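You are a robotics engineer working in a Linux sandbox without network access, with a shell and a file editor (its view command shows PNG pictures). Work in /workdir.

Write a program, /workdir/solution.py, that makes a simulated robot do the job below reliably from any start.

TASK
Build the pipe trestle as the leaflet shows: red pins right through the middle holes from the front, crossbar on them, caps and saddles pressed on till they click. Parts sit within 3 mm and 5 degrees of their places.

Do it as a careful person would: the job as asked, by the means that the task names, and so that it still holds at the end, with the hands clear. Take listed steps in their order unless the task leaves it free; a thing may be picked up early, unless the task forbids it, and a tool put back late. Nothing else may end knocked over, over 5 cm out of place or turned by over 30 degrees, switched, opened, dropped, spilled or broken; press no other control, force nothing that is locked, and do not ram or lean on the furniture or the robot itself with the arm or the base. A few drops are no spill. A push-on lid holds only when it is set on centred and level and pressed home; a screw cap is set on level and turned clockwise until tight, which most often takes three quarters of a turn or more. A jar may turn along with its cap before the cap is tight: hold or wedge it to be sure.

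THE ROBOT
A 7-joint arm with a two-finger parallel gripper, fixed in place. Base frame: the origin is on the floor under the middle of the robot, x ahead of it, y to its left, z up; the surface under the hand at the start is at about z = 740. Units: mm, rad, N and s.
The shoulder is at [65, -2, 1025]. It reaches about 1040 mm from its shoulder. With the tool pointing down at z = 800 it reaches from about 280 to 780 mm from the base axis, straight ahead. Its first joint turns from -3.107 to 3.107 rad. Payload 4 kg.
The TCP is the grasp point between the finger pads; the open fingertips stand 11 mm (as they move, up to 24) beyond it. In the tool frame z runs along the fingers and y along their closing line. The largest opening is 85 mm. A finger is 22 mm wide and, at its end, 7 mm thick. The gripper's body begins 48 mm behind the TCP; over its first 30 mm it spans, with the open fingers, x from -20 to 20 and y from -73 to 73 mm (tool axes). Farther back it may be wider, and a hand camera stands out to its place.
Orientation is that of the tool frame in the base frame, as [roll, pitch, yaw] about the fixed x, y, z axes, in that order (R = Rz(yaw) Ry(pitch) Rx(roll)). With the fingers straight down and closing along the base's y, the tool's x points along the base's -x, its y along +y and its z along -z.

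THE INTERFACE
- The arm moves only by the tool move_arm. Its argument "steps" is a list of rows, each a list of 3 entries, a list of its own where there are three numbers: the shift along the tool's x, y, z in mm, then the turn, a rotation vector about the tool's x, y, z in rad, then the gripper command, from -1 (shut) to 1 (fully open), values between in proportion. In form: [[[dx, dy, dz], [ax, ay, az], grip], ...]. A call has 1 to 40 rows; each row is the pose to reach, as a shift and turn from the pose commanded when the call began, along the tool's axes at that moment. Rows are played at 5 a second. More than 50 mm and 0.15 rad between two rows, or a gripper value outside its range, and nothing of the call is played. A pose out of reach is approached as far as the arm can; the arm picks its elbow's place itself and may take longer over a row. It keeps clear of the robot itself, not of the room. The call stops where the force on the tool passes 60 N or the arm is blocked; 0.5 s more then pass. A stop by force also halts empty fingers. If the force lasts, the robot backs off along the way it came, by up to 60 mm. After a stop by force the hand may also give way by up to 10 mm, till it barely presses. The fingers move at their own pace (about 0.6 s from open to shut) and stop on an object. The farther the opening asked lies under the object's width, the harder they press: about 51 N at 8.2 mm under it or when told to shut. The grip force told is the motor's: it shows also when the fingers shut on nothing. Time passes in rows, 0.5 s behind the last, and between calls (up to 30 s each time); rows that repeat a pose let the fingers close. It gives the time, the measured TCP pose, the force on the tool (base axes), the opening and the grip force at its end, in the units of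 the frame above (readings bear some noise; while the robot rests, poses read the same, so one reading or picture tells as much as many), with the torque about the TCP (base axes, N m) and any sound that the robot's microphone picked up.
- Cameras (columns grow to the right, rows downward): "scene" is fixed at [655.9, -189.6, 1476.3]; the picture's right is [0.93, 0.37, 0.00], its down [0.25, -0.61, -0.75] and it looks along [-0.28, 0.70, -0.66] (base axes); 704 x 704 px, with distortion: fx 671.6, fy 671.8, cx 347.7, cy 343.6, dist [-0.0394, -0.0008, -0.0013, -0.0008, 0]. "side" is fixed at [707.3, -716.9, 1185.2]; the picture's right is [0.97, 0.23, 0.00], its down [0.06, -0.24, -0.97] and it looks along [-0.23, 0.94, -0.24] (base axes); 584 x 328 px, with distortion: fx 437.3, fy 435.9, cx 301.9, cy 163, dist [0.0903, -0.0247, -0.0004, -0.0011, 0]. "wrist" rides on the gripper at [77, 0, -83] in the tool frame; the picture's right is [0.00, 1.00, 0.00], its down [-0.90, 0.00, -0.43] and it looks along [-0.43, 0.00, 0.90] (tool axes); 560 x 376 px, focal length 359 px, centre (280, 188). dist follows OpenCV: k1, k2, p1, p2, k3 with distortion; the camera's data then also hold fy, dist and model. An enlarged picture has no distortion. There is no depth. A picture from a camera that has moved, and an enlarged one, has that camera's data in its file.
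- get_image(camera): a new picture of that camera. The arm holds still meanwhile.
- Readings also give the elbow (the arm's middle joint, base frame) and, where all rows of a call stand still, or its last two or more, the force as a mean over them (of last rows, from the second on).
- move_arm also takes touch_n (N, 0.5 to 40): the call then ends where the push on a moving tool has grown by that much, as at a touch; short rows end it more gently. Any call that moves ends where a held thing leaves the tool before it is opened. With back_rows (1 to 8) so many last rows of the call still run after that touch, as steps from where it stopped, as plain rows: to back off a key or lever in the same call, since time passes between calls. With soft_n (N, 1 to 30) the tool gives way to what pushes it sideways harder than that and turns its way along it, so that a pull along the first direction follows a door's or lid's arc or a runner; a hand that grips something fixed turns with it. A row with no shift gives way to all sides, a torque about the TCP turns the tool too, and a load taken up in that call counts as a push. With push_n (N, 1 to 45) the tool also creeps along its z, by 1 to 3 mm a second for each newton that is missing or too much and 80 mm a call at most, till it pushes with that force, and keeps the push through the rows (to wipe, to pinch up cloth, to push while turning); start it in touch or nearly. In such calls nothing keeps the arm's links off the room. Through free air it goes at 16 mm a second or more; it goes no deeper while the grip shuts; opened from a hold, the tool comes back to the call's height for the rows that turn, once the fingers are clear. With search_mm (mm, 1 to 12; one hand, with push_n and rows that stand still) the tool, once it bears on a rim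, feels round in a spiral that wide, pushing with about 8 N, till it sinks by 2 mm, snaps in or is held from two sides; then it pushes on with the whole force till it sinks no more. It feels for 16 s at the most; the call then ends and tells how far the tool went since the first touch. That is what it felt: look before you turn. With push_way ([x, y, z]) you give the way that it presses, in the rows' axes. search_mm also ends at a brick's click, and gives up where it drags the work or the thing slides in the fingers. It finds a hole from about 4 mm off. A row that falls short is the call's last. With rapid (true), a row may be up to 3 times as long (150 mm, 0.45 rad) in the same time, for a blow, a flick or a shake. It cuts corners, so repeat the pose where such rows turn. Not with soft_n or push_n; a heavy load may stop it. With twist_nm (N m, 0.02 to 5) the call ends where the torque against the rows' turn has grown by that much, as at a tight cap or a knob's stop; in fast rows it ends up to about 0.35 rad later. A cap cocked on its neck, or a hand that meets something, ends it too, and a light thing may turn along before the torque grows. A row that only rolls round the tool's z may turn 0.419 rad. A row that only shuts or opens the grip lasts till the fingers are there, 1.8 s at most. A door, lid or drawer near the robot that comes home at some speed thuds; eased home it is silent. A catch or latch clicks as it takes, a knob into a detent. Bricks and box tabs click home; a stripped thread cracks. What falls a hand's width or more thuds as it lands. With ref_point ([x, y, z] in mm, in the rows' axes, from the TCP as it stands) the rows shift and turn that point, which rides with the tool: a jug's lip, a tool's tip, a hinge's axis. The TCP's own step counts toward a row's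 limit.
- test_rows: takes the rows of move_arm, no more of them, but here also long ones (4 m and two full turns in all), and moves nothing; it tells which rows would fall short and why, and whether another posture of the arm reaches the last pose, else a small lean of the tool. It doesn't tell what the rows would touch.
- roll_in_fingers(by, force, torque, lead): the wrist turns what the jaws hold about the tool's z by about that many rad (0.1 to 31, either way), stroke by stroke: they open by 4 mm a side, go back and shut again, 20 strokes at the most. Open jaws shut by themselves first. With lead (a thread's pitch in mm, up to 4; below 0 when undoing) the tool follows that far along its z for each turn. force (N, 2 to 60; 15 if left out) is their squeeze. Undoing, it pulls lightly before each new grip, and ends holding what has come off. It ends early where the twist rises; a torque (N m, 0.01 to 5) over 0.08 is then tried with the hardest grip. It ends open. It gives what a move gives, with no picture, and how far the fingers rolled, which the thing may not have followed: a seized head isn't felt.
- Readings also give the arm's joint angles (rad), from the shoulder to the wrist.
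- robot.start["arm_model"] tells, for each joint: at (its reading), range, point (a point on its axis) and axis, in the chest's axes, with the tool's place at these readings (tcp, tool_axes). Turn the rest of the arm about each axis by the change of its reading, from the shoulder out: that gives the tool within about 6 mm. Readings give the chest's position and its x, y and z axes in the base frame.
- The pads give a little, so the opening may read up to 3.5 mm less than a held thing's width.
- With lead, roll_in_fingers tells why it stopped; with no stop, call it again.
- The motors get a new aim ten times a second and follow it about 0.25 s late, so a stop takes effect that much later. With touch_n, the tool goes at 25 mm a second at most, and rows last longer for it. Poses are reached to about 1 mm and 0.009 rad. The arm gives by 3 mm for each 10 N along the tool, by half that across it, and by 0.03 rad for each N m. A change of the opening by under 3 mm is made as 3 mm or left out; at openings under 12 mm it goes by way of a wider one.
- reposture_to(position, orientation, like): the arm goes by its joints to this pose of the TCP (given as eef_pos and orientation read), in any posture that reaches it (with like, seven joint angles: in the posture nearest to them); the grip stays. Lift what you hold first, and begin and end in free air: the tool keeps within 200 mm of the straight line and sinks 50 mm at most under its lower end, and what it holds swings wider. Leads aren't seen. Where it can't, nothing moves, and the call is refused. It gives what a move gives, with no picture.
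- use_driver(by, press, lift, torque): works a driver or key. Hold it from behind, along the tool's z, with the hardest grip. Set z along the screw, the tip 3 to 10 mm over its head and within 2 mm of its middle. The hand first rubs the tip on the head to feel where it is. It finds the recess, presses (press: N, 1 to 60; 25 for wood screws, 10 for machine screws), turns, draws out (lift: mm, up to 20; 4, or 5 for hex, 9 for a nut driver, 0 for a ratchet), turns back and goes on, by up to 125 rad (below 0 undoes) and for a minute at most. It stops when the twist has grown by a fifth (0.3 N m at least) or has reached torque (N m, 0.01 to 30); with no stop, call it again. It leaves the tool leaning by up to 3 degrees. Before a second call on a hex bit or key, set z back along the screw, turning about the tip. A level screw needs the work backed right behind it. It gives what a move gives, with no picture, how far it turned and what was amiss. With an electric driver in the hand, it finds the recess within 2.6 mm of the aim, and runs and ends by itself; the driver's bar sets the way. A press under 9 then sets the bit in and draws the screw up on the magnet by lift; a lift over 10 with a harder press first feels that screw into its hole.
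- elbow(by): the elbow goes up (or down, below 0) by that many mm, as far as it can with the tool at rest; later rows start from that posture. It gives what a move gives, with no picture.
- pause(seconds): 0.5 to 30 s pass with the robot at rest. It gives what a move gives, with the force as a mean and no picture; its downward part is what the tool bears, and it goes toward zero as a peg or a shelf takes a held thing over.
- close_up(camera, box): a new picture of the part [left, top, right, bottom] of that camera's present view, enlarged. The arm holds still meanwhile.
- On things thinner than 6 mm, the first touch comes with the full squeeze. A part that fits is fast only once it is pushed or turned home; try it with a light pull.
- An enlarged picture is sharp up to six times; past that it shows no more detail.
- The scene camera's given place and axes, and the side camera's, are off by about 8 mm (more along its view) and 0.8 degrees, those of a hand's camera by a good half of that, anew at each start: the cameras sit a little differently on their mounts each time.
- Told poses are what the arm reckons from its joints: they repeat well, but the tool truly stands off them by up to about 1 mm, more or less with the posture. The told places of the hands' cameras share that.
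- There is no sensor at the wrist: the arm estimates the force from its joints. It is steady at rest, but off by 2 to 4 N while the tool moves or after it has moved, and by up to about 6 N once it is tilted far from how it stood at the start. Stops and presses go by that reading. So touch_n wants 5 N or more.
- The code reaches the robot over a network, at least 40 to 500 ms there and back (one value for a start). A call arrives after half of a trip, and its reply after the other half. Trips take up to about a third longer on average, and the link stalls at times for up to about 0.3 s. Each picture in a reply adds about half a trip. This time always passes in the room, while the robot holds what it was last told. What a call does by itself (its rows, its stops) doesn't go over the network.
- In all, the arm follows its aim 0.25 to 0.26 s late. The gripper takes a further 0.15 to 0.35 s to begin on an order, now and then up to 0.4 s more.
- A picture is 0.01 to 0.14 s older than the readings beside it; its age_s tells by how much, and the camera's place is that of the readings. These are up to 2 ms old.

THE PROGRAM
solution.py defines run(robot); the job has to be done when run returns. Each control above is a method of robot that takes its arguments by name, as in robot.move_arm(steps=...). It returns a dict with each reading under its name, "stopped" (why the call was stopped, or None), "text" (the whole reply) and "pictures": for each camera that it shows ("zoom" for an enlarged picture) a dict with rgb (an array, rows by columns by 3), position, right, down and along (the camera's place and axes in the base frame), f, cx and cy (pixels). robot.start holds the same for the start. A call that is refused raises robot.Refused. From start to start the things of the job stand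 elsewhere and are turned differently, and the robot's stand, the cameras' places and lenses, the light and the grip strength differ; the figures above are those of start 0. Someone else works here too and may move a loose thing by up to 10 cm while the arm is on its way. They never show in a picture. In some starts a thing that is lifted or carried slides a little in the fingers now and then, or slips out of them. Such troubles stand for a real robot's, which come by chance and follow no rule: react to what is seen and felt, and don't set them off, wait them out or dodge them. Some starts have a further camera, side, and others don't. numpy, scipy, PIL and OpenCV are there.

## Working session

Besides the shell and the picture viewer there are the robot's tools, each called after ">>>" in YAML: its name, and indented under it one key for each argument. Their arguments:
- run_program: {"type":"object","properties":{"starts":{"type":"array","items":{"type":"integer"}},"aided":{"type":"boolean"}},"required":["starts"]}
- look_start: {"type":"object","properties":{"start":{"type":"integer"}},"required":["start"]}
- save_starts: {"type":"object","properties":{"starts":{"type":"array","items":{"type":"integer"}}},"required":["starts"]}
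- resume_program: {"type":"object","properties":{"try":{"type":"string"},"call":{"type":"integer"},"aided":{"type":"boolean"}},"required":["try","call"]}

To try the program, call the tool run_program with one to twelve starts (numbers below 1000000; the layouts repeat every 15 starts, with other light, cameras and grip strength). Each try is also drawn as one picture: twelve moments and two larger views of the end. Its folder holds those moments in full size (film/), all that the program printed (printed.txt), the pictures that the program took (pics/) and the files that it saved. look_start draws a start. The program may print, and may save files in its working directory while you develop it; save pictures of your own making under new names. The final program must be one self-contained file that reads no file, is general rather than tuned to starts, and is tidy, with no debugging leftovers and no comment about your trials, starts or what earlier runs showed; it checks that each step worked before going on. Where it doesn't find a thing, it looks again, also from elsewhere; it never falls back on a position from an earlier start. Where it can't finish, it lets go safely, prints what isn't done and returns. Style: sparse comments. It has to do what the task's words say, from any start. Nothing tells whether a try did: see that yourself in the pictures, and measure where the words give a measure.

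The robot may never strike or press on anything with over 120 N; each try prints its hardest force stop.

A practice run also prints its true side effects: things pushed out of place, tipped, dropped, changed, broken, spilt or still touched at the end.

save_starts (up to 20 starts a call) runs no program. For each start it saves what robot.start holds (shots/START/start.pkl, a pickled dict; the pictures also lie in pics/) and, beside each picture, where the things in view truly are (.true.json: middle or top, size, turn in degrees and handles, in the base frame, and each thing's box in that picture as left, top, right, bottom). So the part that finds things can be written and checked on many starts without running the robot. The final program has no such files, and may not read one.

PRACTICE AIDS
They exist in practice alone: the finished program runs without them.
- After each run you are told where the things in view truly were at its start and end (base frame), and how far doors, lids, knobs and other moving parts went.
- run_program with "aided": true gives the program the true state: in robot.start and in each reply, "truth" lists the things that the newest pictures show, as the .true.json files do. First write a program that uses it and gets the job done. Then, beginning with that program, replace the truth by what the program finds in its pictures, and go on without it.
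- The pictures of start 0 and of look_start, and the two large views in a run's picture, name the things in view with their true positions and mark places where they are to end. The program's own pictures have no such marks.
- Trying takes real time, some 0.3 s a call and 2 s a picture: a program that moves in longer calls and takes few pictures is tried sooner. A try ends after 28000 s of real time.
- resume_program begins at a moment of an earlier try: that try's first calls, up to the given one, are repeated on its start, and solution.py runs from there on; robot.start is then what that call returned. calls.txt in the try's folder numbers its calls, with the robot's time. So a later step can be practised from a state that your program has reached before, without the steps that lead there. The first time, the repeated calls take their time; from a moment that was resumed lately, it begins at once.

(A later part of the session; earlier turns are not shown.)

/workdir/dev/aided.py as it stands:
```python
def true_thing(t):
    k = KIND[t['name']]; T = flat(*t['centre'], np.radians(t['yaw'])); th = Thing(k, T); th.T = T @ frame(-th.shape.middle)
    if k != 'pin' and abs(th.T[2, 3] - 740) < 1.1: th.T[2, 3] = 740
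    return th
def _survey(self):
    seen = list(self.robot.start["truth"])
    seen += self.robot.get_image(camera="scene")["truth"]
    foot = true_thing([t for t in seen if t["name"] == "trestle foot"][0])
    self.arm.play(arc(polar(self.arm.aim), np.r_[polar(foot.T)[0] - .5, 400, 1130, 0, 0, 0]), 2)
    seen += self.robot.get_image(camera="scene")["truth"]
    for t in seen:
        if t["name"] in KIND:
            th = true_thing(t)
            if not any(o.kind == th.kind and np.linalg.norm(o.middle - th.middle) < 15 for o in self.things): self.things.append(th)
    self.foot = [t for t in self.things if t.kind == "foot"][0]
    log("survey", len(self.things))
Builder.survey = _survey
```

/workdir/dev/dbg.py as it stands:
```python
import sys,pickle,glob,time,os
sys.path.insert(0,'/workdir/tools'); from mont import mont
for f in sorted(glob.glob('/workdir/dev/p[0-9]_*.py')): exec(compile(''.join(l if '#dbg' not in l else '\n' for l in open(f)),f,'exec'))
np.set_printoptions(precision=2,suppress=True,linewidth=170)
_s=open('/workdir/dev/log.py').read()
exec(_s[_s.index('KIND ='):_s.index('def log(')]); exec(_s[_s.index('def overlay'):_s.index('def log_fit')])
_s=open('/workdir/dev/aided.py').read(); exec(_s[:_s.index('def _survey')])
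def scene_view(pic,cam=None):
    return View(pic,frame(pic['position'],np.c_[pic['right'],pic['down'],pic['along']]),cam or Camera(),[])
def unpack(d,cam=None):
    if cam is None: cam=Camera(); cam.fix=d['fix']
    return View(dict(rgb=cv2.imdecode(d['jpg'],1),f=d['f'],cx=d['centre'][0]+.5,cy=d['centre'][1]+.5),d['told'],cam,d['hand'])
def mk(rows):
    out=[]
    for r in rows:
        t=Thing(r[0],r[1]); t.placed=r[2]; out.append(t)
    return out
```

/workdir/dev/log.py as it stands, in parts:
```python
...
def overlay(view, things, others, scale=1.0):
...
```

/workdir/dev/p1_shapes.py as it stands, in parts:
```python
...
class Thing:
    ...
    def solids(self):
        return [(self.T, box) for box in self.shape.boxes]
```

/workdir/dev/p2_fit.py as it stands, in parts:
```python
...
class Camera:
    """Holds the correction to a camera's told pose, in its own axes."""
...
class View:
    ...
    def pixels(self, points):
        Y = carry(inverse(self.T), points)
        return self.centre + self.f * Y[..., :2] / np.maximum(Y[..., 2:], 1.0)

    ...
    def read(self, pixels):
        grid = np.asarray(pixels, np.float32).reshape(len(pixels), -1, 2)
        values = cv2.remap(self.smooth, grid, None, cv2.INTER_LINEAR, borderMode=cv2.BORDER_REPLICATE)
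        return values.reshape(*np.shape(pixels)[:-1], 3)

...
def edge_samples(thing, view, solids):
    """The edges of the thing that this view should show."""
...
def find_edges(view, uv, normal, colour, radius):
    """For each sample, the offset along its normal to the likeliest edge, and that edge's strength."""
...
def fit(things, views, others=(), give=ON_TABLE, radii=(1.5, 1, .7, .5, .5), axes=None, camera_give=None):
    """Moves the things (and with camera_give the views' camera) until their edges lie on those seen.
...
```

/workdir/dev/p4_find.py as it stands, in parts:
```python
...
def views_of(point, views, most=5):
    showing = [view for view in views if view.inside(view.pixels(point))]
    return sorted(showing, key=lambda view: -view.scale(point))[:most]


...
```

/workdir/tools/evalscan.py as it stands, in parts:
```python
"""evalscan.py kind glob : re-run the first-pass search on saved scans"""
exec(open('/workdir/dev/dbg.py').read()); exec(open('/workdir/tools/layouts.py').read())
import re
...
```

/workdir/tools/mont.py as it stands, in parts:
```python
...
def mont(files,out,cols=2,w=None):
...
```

View /tmp/m.jpg

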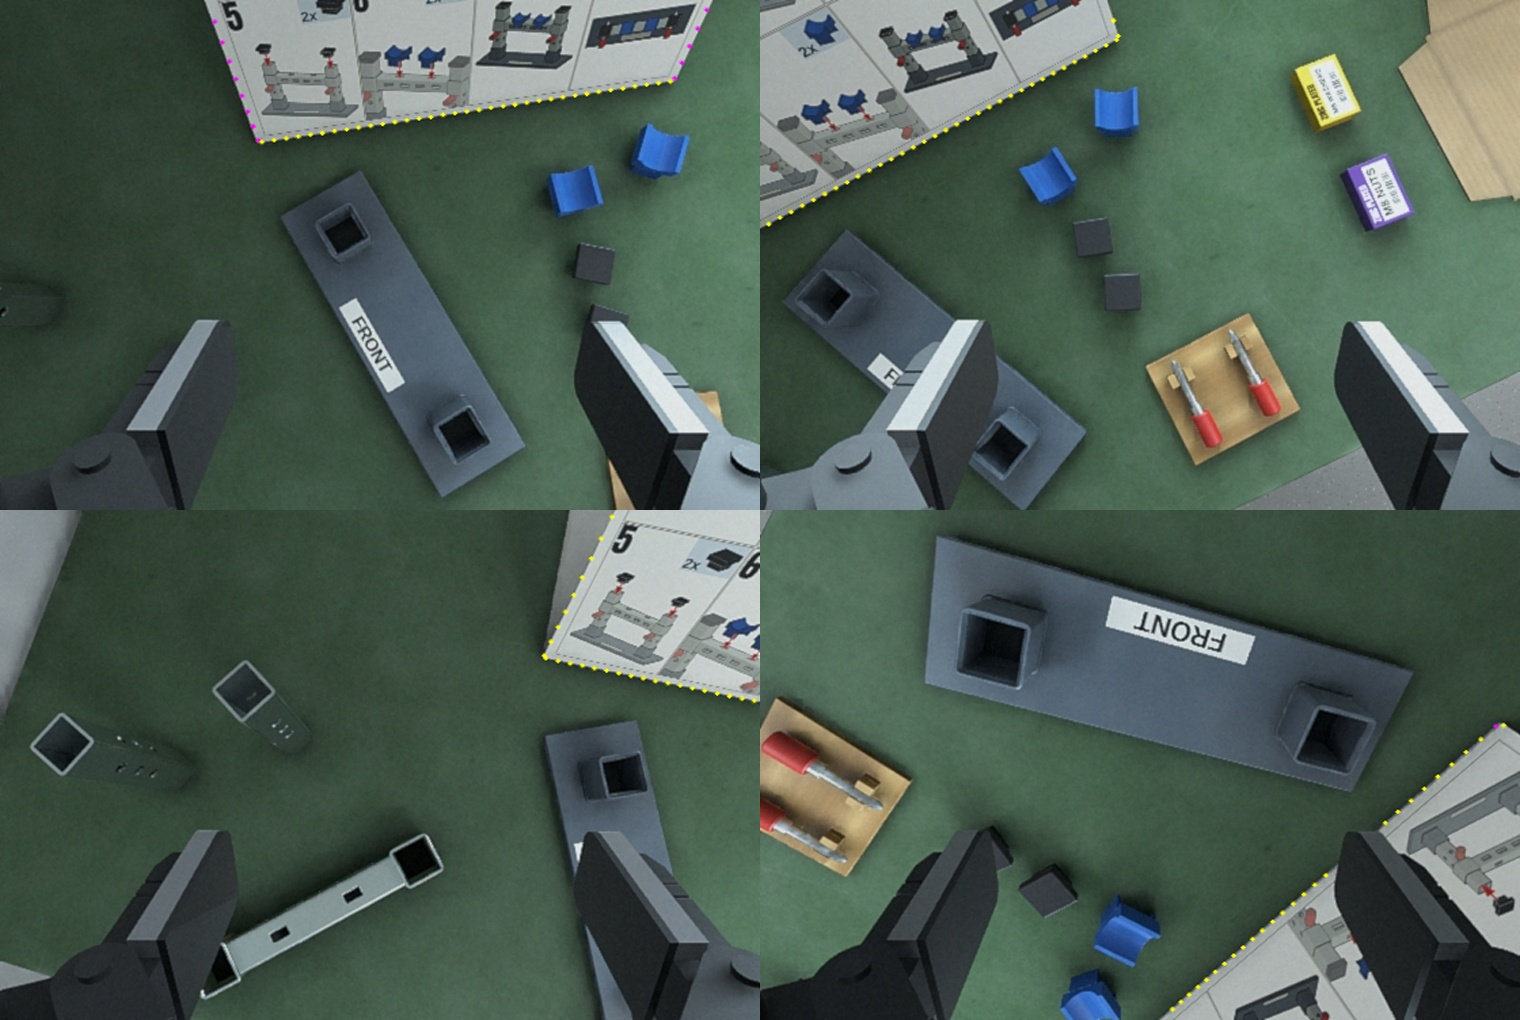

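```bash
cd /workdir && awk -F'[][]' '($2>=232 && $2<=270)' runs/015_start41/log.txt | grep -v "thing \(post\|pin\|foot\|leaf\|cross\|cap\)" | grep -E "fit|plan|!!|touch|thing|search|left the" | cut -c1-200; grep -E "search|views" runs/015_start41/log.txt | head -24 | cut -c1-60,150-260; python3 - <<'E'
import re
t=[float(l.split()[1]) for l in open('/workdir/runs/015_start41/calls.txt')]
print([(i+1,round(b-a)) for i,(a,b) in enumerate(zip(t,t[1:])) if b-a>9])
E
```

```text
[232] fit#49 saddle (463.4 253.9 929.7) yaw -131.1 tilt 0.1 sc 0.90 ev 50 
[234]   mv t=457 10 [462.7 254.2 896.8] err [0.1 0.5 5.6] [-4. -6. -1.] F [-1. -1.  1.] w 36.80 j3,7 0.20 0.40 {'touch_n': 8} stopped in row 10: the force on the tool changed by as much as was asked; 
[239] fit#50 saddle (462.1 253.5 881.4) yaw 48.3 tilt 0.3 sc 0.88 ev 56 
[239] !! misfit left saddle short -1.59 aside 0.94 askew 0.86 score 0.88 clicked True
[249] search saddle 0.53/0.36/-35 0.37/0.24/-85 0.31/0.12/-87 0.29/0.19/-60 0.28/0.20/-103 0.26/0.19/-105 best saddle (761.0 163.4 755.5) yaw 57.2 tilt 0.0 sc 0.36 ev -36
[249] search saddle 0.60/0.52/22 0.54/0.52/30 0.53/0.54/31 0.53/0.53/30 0.51/0.51/17 0.49/0.51/26 0.49/0.41/-19 0.48/0.40/-31 0.47/0.39/-37 0.45/0.38/-44 0.37/0.29/-87 0.37/0.18/-102 best saddle (762.
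[249] search saddle 0.59/0.47/6 0.58/0.48/10 0.58/0.50/15 0.57/0.48/11 0.57/0.52/22 0.57/0.55/32 0.54/0.49/11 0.54/0.50/14 0.53/0.53/34 0.51/0.36/-51 0.51/0.33/-40 0.51/0.54/31 0.50/0.46/3 0.50/0.37/-
[249] thing saddle (463.0 253.7 883.0) yaw 49.1 tilt 0.0 sc 0.88 ev 56
[249] thing saddle (766.8 161.9 752.5) yaw 150.7 tilt 96.9 sc 0.53 ev 34
[249] plan right saddle cost 362.06 rests 96 direct False w 37 [ 0.  0. 18.] lean 8.13 side 0.00
[253] fit#51 saddle (766.8 161.9 752.5) yaw 150.7 tilt 96.9 sc 0.02 ev -65 
[253] !! trouble right saddle the saddle is not where it was
[262] search saddle 0.51/0.51/25 0.40/0.22/-91 0.31/0.12/-88 0.30/0.20/-62 0.26/0.16/-103 0.23/0.12/-128 best saddle (828.2 114.4 755.5) yaw 152.2 tilt 0.0 sc 0.51 ev 25
[262] search saddle 0.56/0.36/-37 0.55/0.68/95 0.51/0.51/22 0.50/0.41/-23 0.48/0.39/-39 0.46/0.49/16 0.46/0.69/97 0.40/0.30/-56 0.39/0.39/-33 0.38/0.25/-65 0.38/0.47/11 0.37/0.46/4 best saddle (832.5 
[262] thing saddle (463.0 253.7 883.0) yaw 49.1 tilt 0.0 sc 0.88 ev 56
[262] thing saddle (832.5 112.3 755.5) yaw 152.4 tilt 0.0 sc 0.69 ev 98
[262] plan right saddle cost 52.39 rests 0 direct True w 37 [ 0.  0. 18.] lean 15.00 side 0.00
[265] fit#52 saddle (832.4 112.4 755.5) yaw 152.4 tilt 0.0 sc 1.00 ev 80 
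[267]   mv t=549 4 [828.1 113.4 771.8] err [-0.6 -0.9 -1.7] [1. 5. 2.] F [-2.  0. -0.] w 52.80 j3,7 0.12 -0.71 {'touch_n': 10}  
[270] fit#53 saddle (832.4 112.3 755.5) yaw 152.7 tilt 0.0 sc 1.00 ev 89 
[2] search foot 0.63/0.93/110 0.45/0.61/36 0.40/0.62/38 0.37
[26] views 10
[26] search foot 0.57/0.61/120 0.40/0.56/85 0.37/0.52/65 0.3
[26] search leaflet 0.60/0.68/45 best leaflet (638.0 497.0 8
[43] views 7
[43] search crossbar 0.79/0.69/425 0.33/0.49/41 0.33/0.47/17tilt 0.0 sc 0.69 ev 426
[43] search post 0.68/0.66/126 0.59/0.64/82 0.36/0.22/-92 0.c 0.66 ev 127
[43] search pin 0.67/0.75/86 0.67/0.68/54 0.52/0.31/-40 0.525 ev 86
[43] search saddle 0.51/0.62/64 0.51/0.41/-16 0.44/0.13/-145 0.0 sc 0.62 ev 64
[43] search cap 0.51/0.92/147 0.49/0.80/61 0.30/0.32/-21 0.30.92 ev 147
[43] search post 0.59/0.63/81 0.57/0.63/81 0.57/0.48/9 0.56/-93 0.31/0.33/-84 0.30/0.31/-119 best post (213.1 645.6 825.0) yaw 65.4 tilt 0.0 sc 0.63 ev 81
[43] search saddle 0.56/0.53/19 0.51/0.51/13 0.51/0.66/58 0.0.43/0.43/-7 0.43/0.47/8 best saddle (764.0 164.2 756.2) yaw 146.4 tilt 4.6 sc 0.66 ev 59
[43] search post 0.32/0.28/-136 0.32/0.28/-116 0.31/0.39/-2330/0.27/-166 0.30/0.60/54 0.30/0.26/-136 0.29/0.27/-157 0.29/0.24/-82 0.29/0.26/-70 0.29/0.37/-30 best post (57
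[43] search saddle 0.61/0.48/12 0.57/0.66/59 0.57/0.49/13 0.0.52/0.35/-29 0.52/0.45/0 0.52/0.68/86 0.52/0.39/-23 0.51/0.47/5 0.51/0.56/35 best saddle (684.8 230.0 755.5) y
[55] views 4
[55] search post 0.74/0.65/189 0.25/0.17/-257 0.25/0.18/-249 0.0 sc 0.65 ev 189
[249] views 4
[249] search saddle 0.53/0.36/-35 0.37/0.24/-85 0.31/0.12/-8lt 0.0 sc 0.36 ev -36
[249] search saddle 0.60/0.52/22 0.54/0.52/30 0.53/0.54/31 0/-44 0.37/0.29/-87 0.37/0.18/-102 best saddle (762.4 166.2 755.5) yaw 57.9 tilt 180.0 sc 0.54 ev 32
[249] search saddle 0.59/0.47/6 0.58/0.48/10 0.58/0.50/15 0. 0.51/0.33/-40 0.51/0.54/31 0.50/0.46/3 0.50/0.37/-45 0.49/0.50/14 0.48/0.50/16 best saddle (766.8 161.9 752.5)
[262] views 4
[262] search saddle 0.51/0.51/25 0.40/0.22/-91 0.31/0.12/-88lt 0.0 sc 0.51 ev 25
[262] search saddle 0.56/0.36/-37 0.55/0.68/95 0.51/0.51/22 25/-65 0.38/0.47/11 0.37/0.46/4 best saddle (832.5 112.3 755.5) yaw 152.4 tilt 0.0 sc 0.69 ev 98
[(43, 32), (249, 14), (262, 10)]
```

```bash
cd /workdir && grep -h mount runs/015_start*/log.txt | cut -c1-170; grep "thing " runs/015_start41/log.txt | head -11 | cut -c1-100; cat > /tmp/c3.py <<'E'
exec(open('/workdir/dev/dbg.py').read())
f='/workdir/runs/015_start41/scan1.pkl'
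d=pickle.load(open(f,'rb')); cam=Camera(); cam.fix=d['fix']; views=[unpack(v,cam) for v in d['views']]; th=mk(d['things'])
for v in views:
    out=[]
    for t in th:
        if len(edge_samples(t,v,[])[0])>25:
            T=t.T; fit([t],[v],[o for o in th if o is not t],np.array([1e-3]*6),(.5,)); out.append('%s %.2f'%(t.kind[:3],t.score)); t.T=T
    print(v.f,v.centre,*out)
mont([overlay(v,th,th) for v in (views[2],views[12])],'/tmp/m.jpg',2,900)
E
python3 /tmp/c3.py; python3 - <<'E'
import json,glob
for f in sorted(glob.glob('/workdir/runs/015_start41/pics/*wrist.json'))[:2]: print(open(f).read()[:700])
E
```

```text
[41] mount 10 [-1.2  -1.09  2.61] [ 0.37  0.12 -0.36] foot (481.6 -4.4 767.0) yaw 84.2 tilt 0.0 sc 0.89 ev 969
[41] mount 17 [-1.35 -0.97  2.77] [ 0.41  0.15 -0.25] foot (481.6 -4.4 767.0) yaw 84.1 tilt 0.0 sc 0.91 ev 1191
[41] mount 10 [-2.49  0.58 -6.42] [-0.22 -0.49  0.57] foot (508.0 474.9 767.0) yaw 133.0 tilt 0.0 sc 0.95 ev 988
[41] mount 17 [-2.16  0.53 -6.09] [-0.21 -0.56  0.5 ] foot (507.9 474.9 767.0) yaw 133.0 tilt 0.0 sc 0.95 ev 1322
[43] mount 10 [-5.92  5.54 -2.78] [ 0.33 -0.72 -0.18] foot (515.9 384.2 767.0) yaw -108.6 tilt 0.0 sc 0.91 ev 974
[43] mount 17 [-5.63  5.9  -2.85] [ 0.42 -0.8  -0.23] foot (515.9 384.2 767.0) yaw -108.6 tilt 0.0 sc 0.90 ev 1202
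[42] mount 10 [ 0.67 -1.03 -4.6 ] [-0.41  0.11 -0.42] foot (442.7 298.0 767.0) yaw 5.9 tilt 0.0 sc 0.92 ev 840
[42] mount 17 [-0.05 -0.78 -4.82] [-0.36  0.33 -0.34] foot (442.8 298.0 767.0) yaw 5.9 tilt 0.0 sc 0.92 ev 1261
[41] mount 10 [ 0.01 -0.18  1.35] [0.77 0.27 0.6 ] foot (393.3 294.3 767.0) yaw 13.5 tilt 0.0 sc 0.86 ev 893
[41] mount 17 [0.05 0.39 1.24] [0.93 0.25 0.55] foot (393.3 294.3 767.0) yaw 13.6 tilt 0.0 sc 0.86 ev 1025
[43] mount 10 [-0.08  3.4  -7.4 ] [-0.08  0.04 -0.52] foot (486.9 280.3 767.0) yaw 49.0 tilt 0.0 sc 0.84 ev 722
[43] mount 17 [-0.34  3.54 -7.14] [-0.02  0.12 -0.47] foot (487.0 280.3 767.0) yaw 49.0 tilt 0.0 sc 0.82 ev 995
[43] mount 10 [-3.58 -0.83 -7.72] [-0.47  0.49  0.78] foot (472.1 343.6 767.0) yaw 45.5 tilt 0.0 sc 0.89 ev 861
[43] mount 17 [-3.22 -1.41 -7.55] [-0.62  0.42  0.62] foot (472.0 343.5 767.0) yaw 45.6 tilt 0.0 sc 0.89 ev 1225
[43] thing foot (487.0 280.3 767.0) yaw 49.0 tilt 0.0 sc 0.82 ev 995
[43] thing leaflet (638.0 497.0 870.9) yaw -45.4 tilt 60.0 sc 0.68 ev 46
[43] thing crossbar (298.1 337.4 758.0) yaw 66.2 tilt 0.0 sc 0.69 ev 853
[43] thing post (326.8 582.6 825.0) yaw 45.5 tilt 0.0 sc 0.63 ev 134
[43] thing pin (501.8 81.3 755.0) yaw -21.8 tilt 0.0 sc 0.75 ev 86
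[43] thing pin (557.5 59.0 755.0) yaw -22.1 tilt 0.0 sc 0.68 ev 55
[43] thing cap (579.3 230.4 750.5) yaw 26.2 tilt 0.0 sc 0.92 ev 147
[43] thing cap (629.7 10.3 750.5) yaw 19.0 tilt 0.0 sc 0.80 ev 61
[43] thing saddle (684.8 230.0 755.5) yaw -143.6 tilt 0.0 sc 0.68 ev 87
[43] thing post (213.3 645.6 825.0) yaw 65.4 tilt 0.0 sc 0.63 ev 88
[43] thing saddle (764.5 164.1 755.5) yaw 146.7 tilt 0.0 sc 0.62 ev 64
359.4 [279.5 187.5] foo 0.53 cro 0.74 pos 0.56 pos 0.65
359.4 [279.5 187.5] foo 0.77 cro 0.72 pos 0.71 pin 0.72 cap 0.62 pos 0.61
359.4 [279.5 187.5] foo 0.84 cro 0.63 pos 0.52 pin 0.75 pin 0.69 cap 0.95 cap 0.82 sad 0.90 sad 0.58
359.4 [279.5 187.5] foo 0.68 cro 0.68 pin 0.90 pin 0.93 cap 0.95 cap 0.83 sad 0.35
359.4 [279.5 187.5] foo 0.97 pin 0.88 pin 0.88 cap 0.83 cap 0.93 sad 0.75 sad 0.54
359.4 [279.5 187.5] pin 0.82 cap 0.98 sad 0.67 sad 0.71
359.4 [279.5 187.5] foo 0.89 lea 0.00 pin 0.75 pin 0.68 cap 0.78 cap 0.80 sad 0.57 sad 0.74
359.4 [279.5 187.5] foo 0.86 lea 0.00 pos 0.69 cap 1.00 sad 0.73 sad 0.47
359.4 [279.5 187.5] foo 0.94 lea 0.00 cro 0.79 pos 0.62 pos 0.55
359.4 [279.5 187.5] lea 0.10 cro 0.71 pos 0.67 pos 0.72
359.4 [279.5 187.5] foo 0.80 lea 0.18 cro 0.69 cap 0.96 sad 0.67
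359.4 [279.5 187.5] foo 0.83 lea 0.00 cro 0.59 pos 0.55 cap 0.94 sad 0.48
359.4 [279.5 187.5] foo 0.72 cro 0.70 pin 0.74 cap 0.88
359.4 [279.5 187.5] foo 0.84 cro 0.58 pin 0.65 pin 0.68 cap 0.82 cap 0.75 sad 0.62
359.4 [279.5 187.5] foo 0.88 cro 0.76 pin 0.83 pin 0.72 cap 0.84 sad 0.88
359.4 [279.5 187.5] foo 0.82 lea 0.00 cro 0.80 pin 0.71 pin 0.80 cap 0.86 cap 0.89 sad 0.80 sad 0.64
359.4 [279.5 187.5] foo 0.93 lea 0.00 pin 0.73 pin 0.76 cap 0.93 cap 0.62 sad 0.90 sad 0.66
{"position": [39.9, 445.9, 1130.4], "right": [0.0014, 1.0, 0.0003], "down": [0.9024, -0.0013, 0.4308], "along": [0.4308, -0.0004, -0.9024], "f": 359.4, "cx": 280.0, "cy": 188.0, "age_s": 0.109}
{"position": [197.3, 501.8, 1202.9], "right": [0.9644, -0.2642, 0.0025], "down": [-0.2619, -0.9543, 0.1443], "along": [-0.0358, -0.1399, -0.9895], "f": 359.4, "cx": 280.0, "cy": 188.0, "age_s": 0.127}
```

View /tmp/m.jpg

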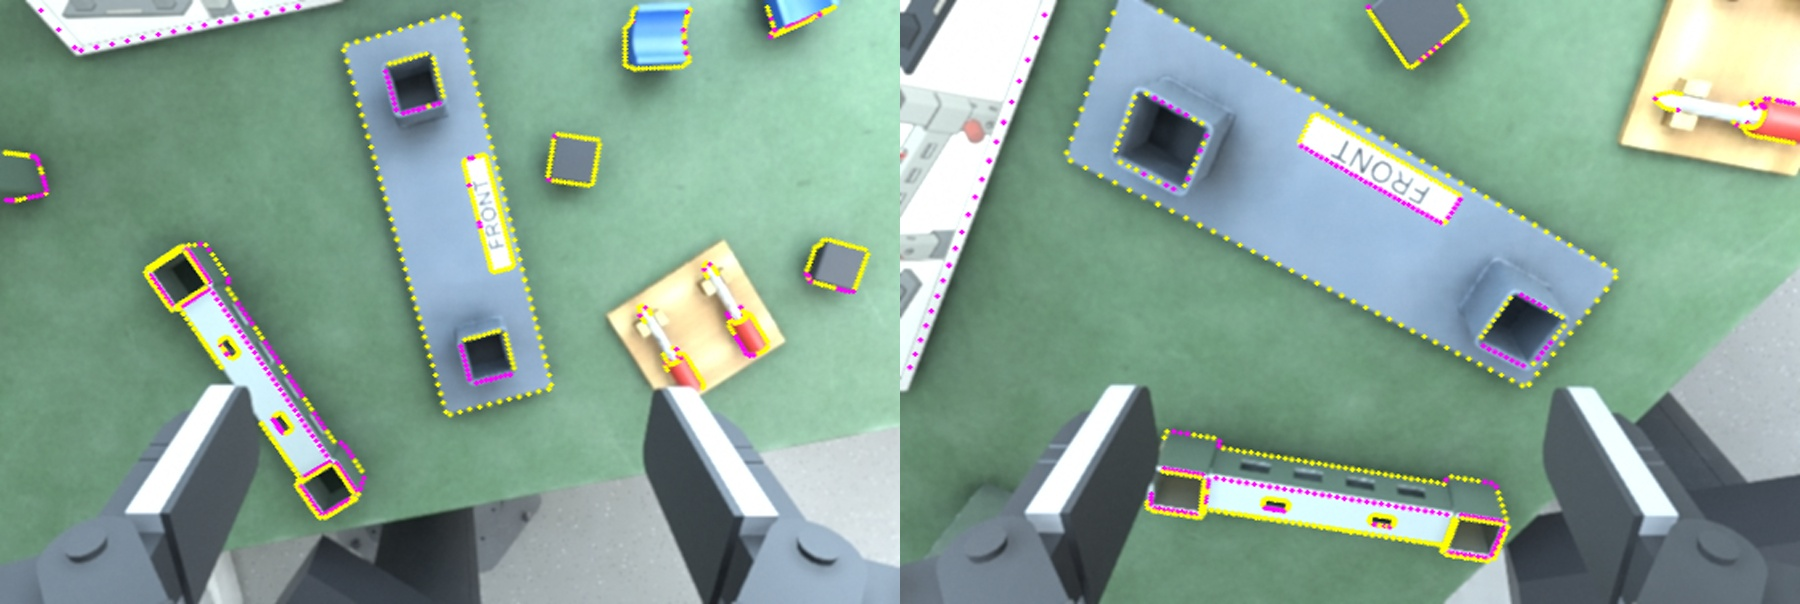

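```bash
cd /workdir && cat > /tmp/c4.py <<'E'
exec(open('/workdir/dev/dbg.py').read())
def blur_of(rgb):
    grey=np.float32(rgb).mean(2)
    def slope(s):
        g=cv2.GaussianBlur(grey,(0,0),s); return cv2.magnitude(cv2.Sobel(g,-1,1,0),cv2.Sobel(g,-1,0,1))
    a,b=slope(.7),slope(1.5)
    top=a>np.percentile(a,99.5)
    return np.median(a[top]/b[top])
for f in sorted(glob.glob('/workdir/runs/01[2-5]*/scan1.pkl')):
    d=pickle.load(open(f,'rb')); cam=Camera(); cam.fix=d['fix']; views=[unpack(v,cam) for v in d['views']]; th=mk(d['things'])
    out={}
    for t in th:
        if t.kind=='leaflet': continue
        for v in views_of(t.middle,views):
            X,n,c=edge_samples(t,v,[s for o in th if o is not t for s in o.solids()])
            if len(X)<4: continue
            off,st=find_edges(v,v.pixels(X),n,c,1.6)
            out.setdefault(t.kind,[]).append(np.c_[np.abs(off),np.clip(st/10,0,1)])
    s=''
    for k in('foot','crossbar','post','pin','cap','saddle'):
        if k in out:
            o=np.vstack(out[k]); s+=' %s %s'%(k[:3],'/'.join('%.2f'%(o[:,1]*(o[:,0]<tol)).mean() for tol in(.9,1.3)))
    print(f[14:26],'%.2f'%np.median([blur_of(v.rgb) for v in views]),s)
E
python3 /tmp/c4.py; cat tools/evalscan.py
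```

```text
012_start14/ 1.67  foo 0.91/0.94 cro 0.81/0.88 pos 0.87/0.92 pin 0.81/0.89 cap 0.71/0.90 sad 0.89/0.96
012_start2/s 1.67  foo 0.90/0.94 cro 0.86/0.91 pos 0.82/0.90 pin 0.78/0.88 cap 0.83/0.94 sad 0.85/0.94
012_start4/s 1.74  foo 0.90/0.93 cro 0.88/0.94 pos 0.81/0.89 pin 0.80/0.89 cap 0.82/0.93 sad 0.89/0.95
013_start20/ 1.77  foo 0.93/0.97 cro 0.91/0.94 pos 0.86/0.91 pin 0.79/0.88 cap 0.85/0.88 sad 0.92/0.96
013_start26/ 1.44  foo 0.85/0.92 cro 0.74/0.83 pos 0.58/0.76 pin 0.68/0.83 cap 0.79/0.89 sad 0.74/0.90
014_start14/ 1.67  foo 0.92/0.96 cro 0.82/0.88 pos 0.86/0.91 pin 0.78/0.88 cap 0.71/0.88 sad 0.89/0.96
014_start15/ 1.55  foo 0.87/0.93 cro 0.70/0.83 pos 0.79/0.85 pin 0.72/0.83 cap 0.72/0.82 sad 0.79/0.90
014_start16/ 1.69  foo 0.92/0.94 cro 0.90/0.93 pos 0.83/0.88 pin 0.75/0.87 cap 0.83/0.96 sad 0.86/0.95
014_start17/ 1.61  foo 0.90/0.94 cro 0.86/0.93 pos 0.85/0.91 pin 0.77/0.88 cap 0.72/0.85 sad 0.86/0.94
014_start19/ 1.72  foo 0.91/0.94 cro 0.88/0.94 pos 0.78/0.87 pin 0.76/0.85 cap 0.67/0.84 sad 0.83/0.93
014_start29/ 1.65  foo 0.91/0.93 cro 0.83/0.90 pos 0.84/0.90 pin 0.77/0.87 cap 0.80/0.89 sad 0.88/0.95
015_start14/ 1.67  foo 0.90/0.95 cro 0.79/0.88 pos 0.85/0.91 pin 0.79/0.86 cap 0.96/1.00 sad 0.87/0.97
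015_start32/ 1.72  foo 0.95/0.97 cro 0.89/0.91 pos 0.86/0.91 pin 0.78/0.90 cap 0.87/0.95 sad 0.88/0.95
015_start35/ 1.65  foo 0.91/0.95 cro 0.89/0.92 pos 0.85/0.88 pin 0.78/0.86 cap 0.84/0.88 sad 0.89/0.94
015_start38/ 1.72  foo 0.90/0.93 cro 0.85/0.91 pos 0.85/0.91 pin 0.77/0.88 cap 0.87/0.92 sad 0.92/0.96
015_start39/ 1.44  foo 0.86/0.89 cro 0.70/0.84 pos 0.74/0.85 pin 0.75/0.86 cap 0.87/0.93 sad 0.83/0.95
015_start41/ 1.47  foo 0.83/0.91 cro 0.70/0.81 pos 0.64/0.82 pin 0.74/0.89 cap 0.87/0.98 sad 0.66/0.83
015_start42/ 1.80  foo 0.89/0.94 cro 0.88/0.94 pos 0.85/0.89 pin 0.83/0.90 cap 0.97/0.99 sad 0.91/0.98
"""evalscan.py kind glob : re-run the first-pass search on saved scans"""
exec(open('/workdir/dev/dbg.py').read()); exec(open('/workdir/tools/layouts.py').read())
import re
from multiprocessing import Pool
kind=sys.argv[1]
def one(f):
    n=int(re.search(r'start(\d+)',f)[1])%15; true=[t for t in layout(n) if t.kind==kind]
    d=pickle.load(open(f,'rb')); cam=Camera(); cam.fix=d['fix']; views=[unpack(v,cam) for v in d['views']]; th=mk(d['things'])
    known=[t for t in th if t.kind!=kind]; k=GRID[d['bare'],:2]
    masks=[s for other in known for s in other.solids()[other.kind=="foot":]]
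    layers=Layers(views,masks,k.min(0),k.max(0),2.0,1.2*SHAPES[kind].radius+10)
    out=[]
    for m,T in layers.peaks(kind,as_laid_out(kind)[0],6):
        t=settle(kind,T,views,known,ON_TABLE); e=min(np.linalg.norm(t.middle-o.middle) for o in true)
        out.append('%.2f/%.2f%s'%(m,t.score,('*%.1f%s'%(e,'' if t.T[2,2]>.9 else 'FLIP')) if e<8 else ''))
    return f[14:-10]+' '+' '.join(out)
for r in Pool(4).map(one,sorted(glob.glob(sys.argv[2]))): print(r)
```

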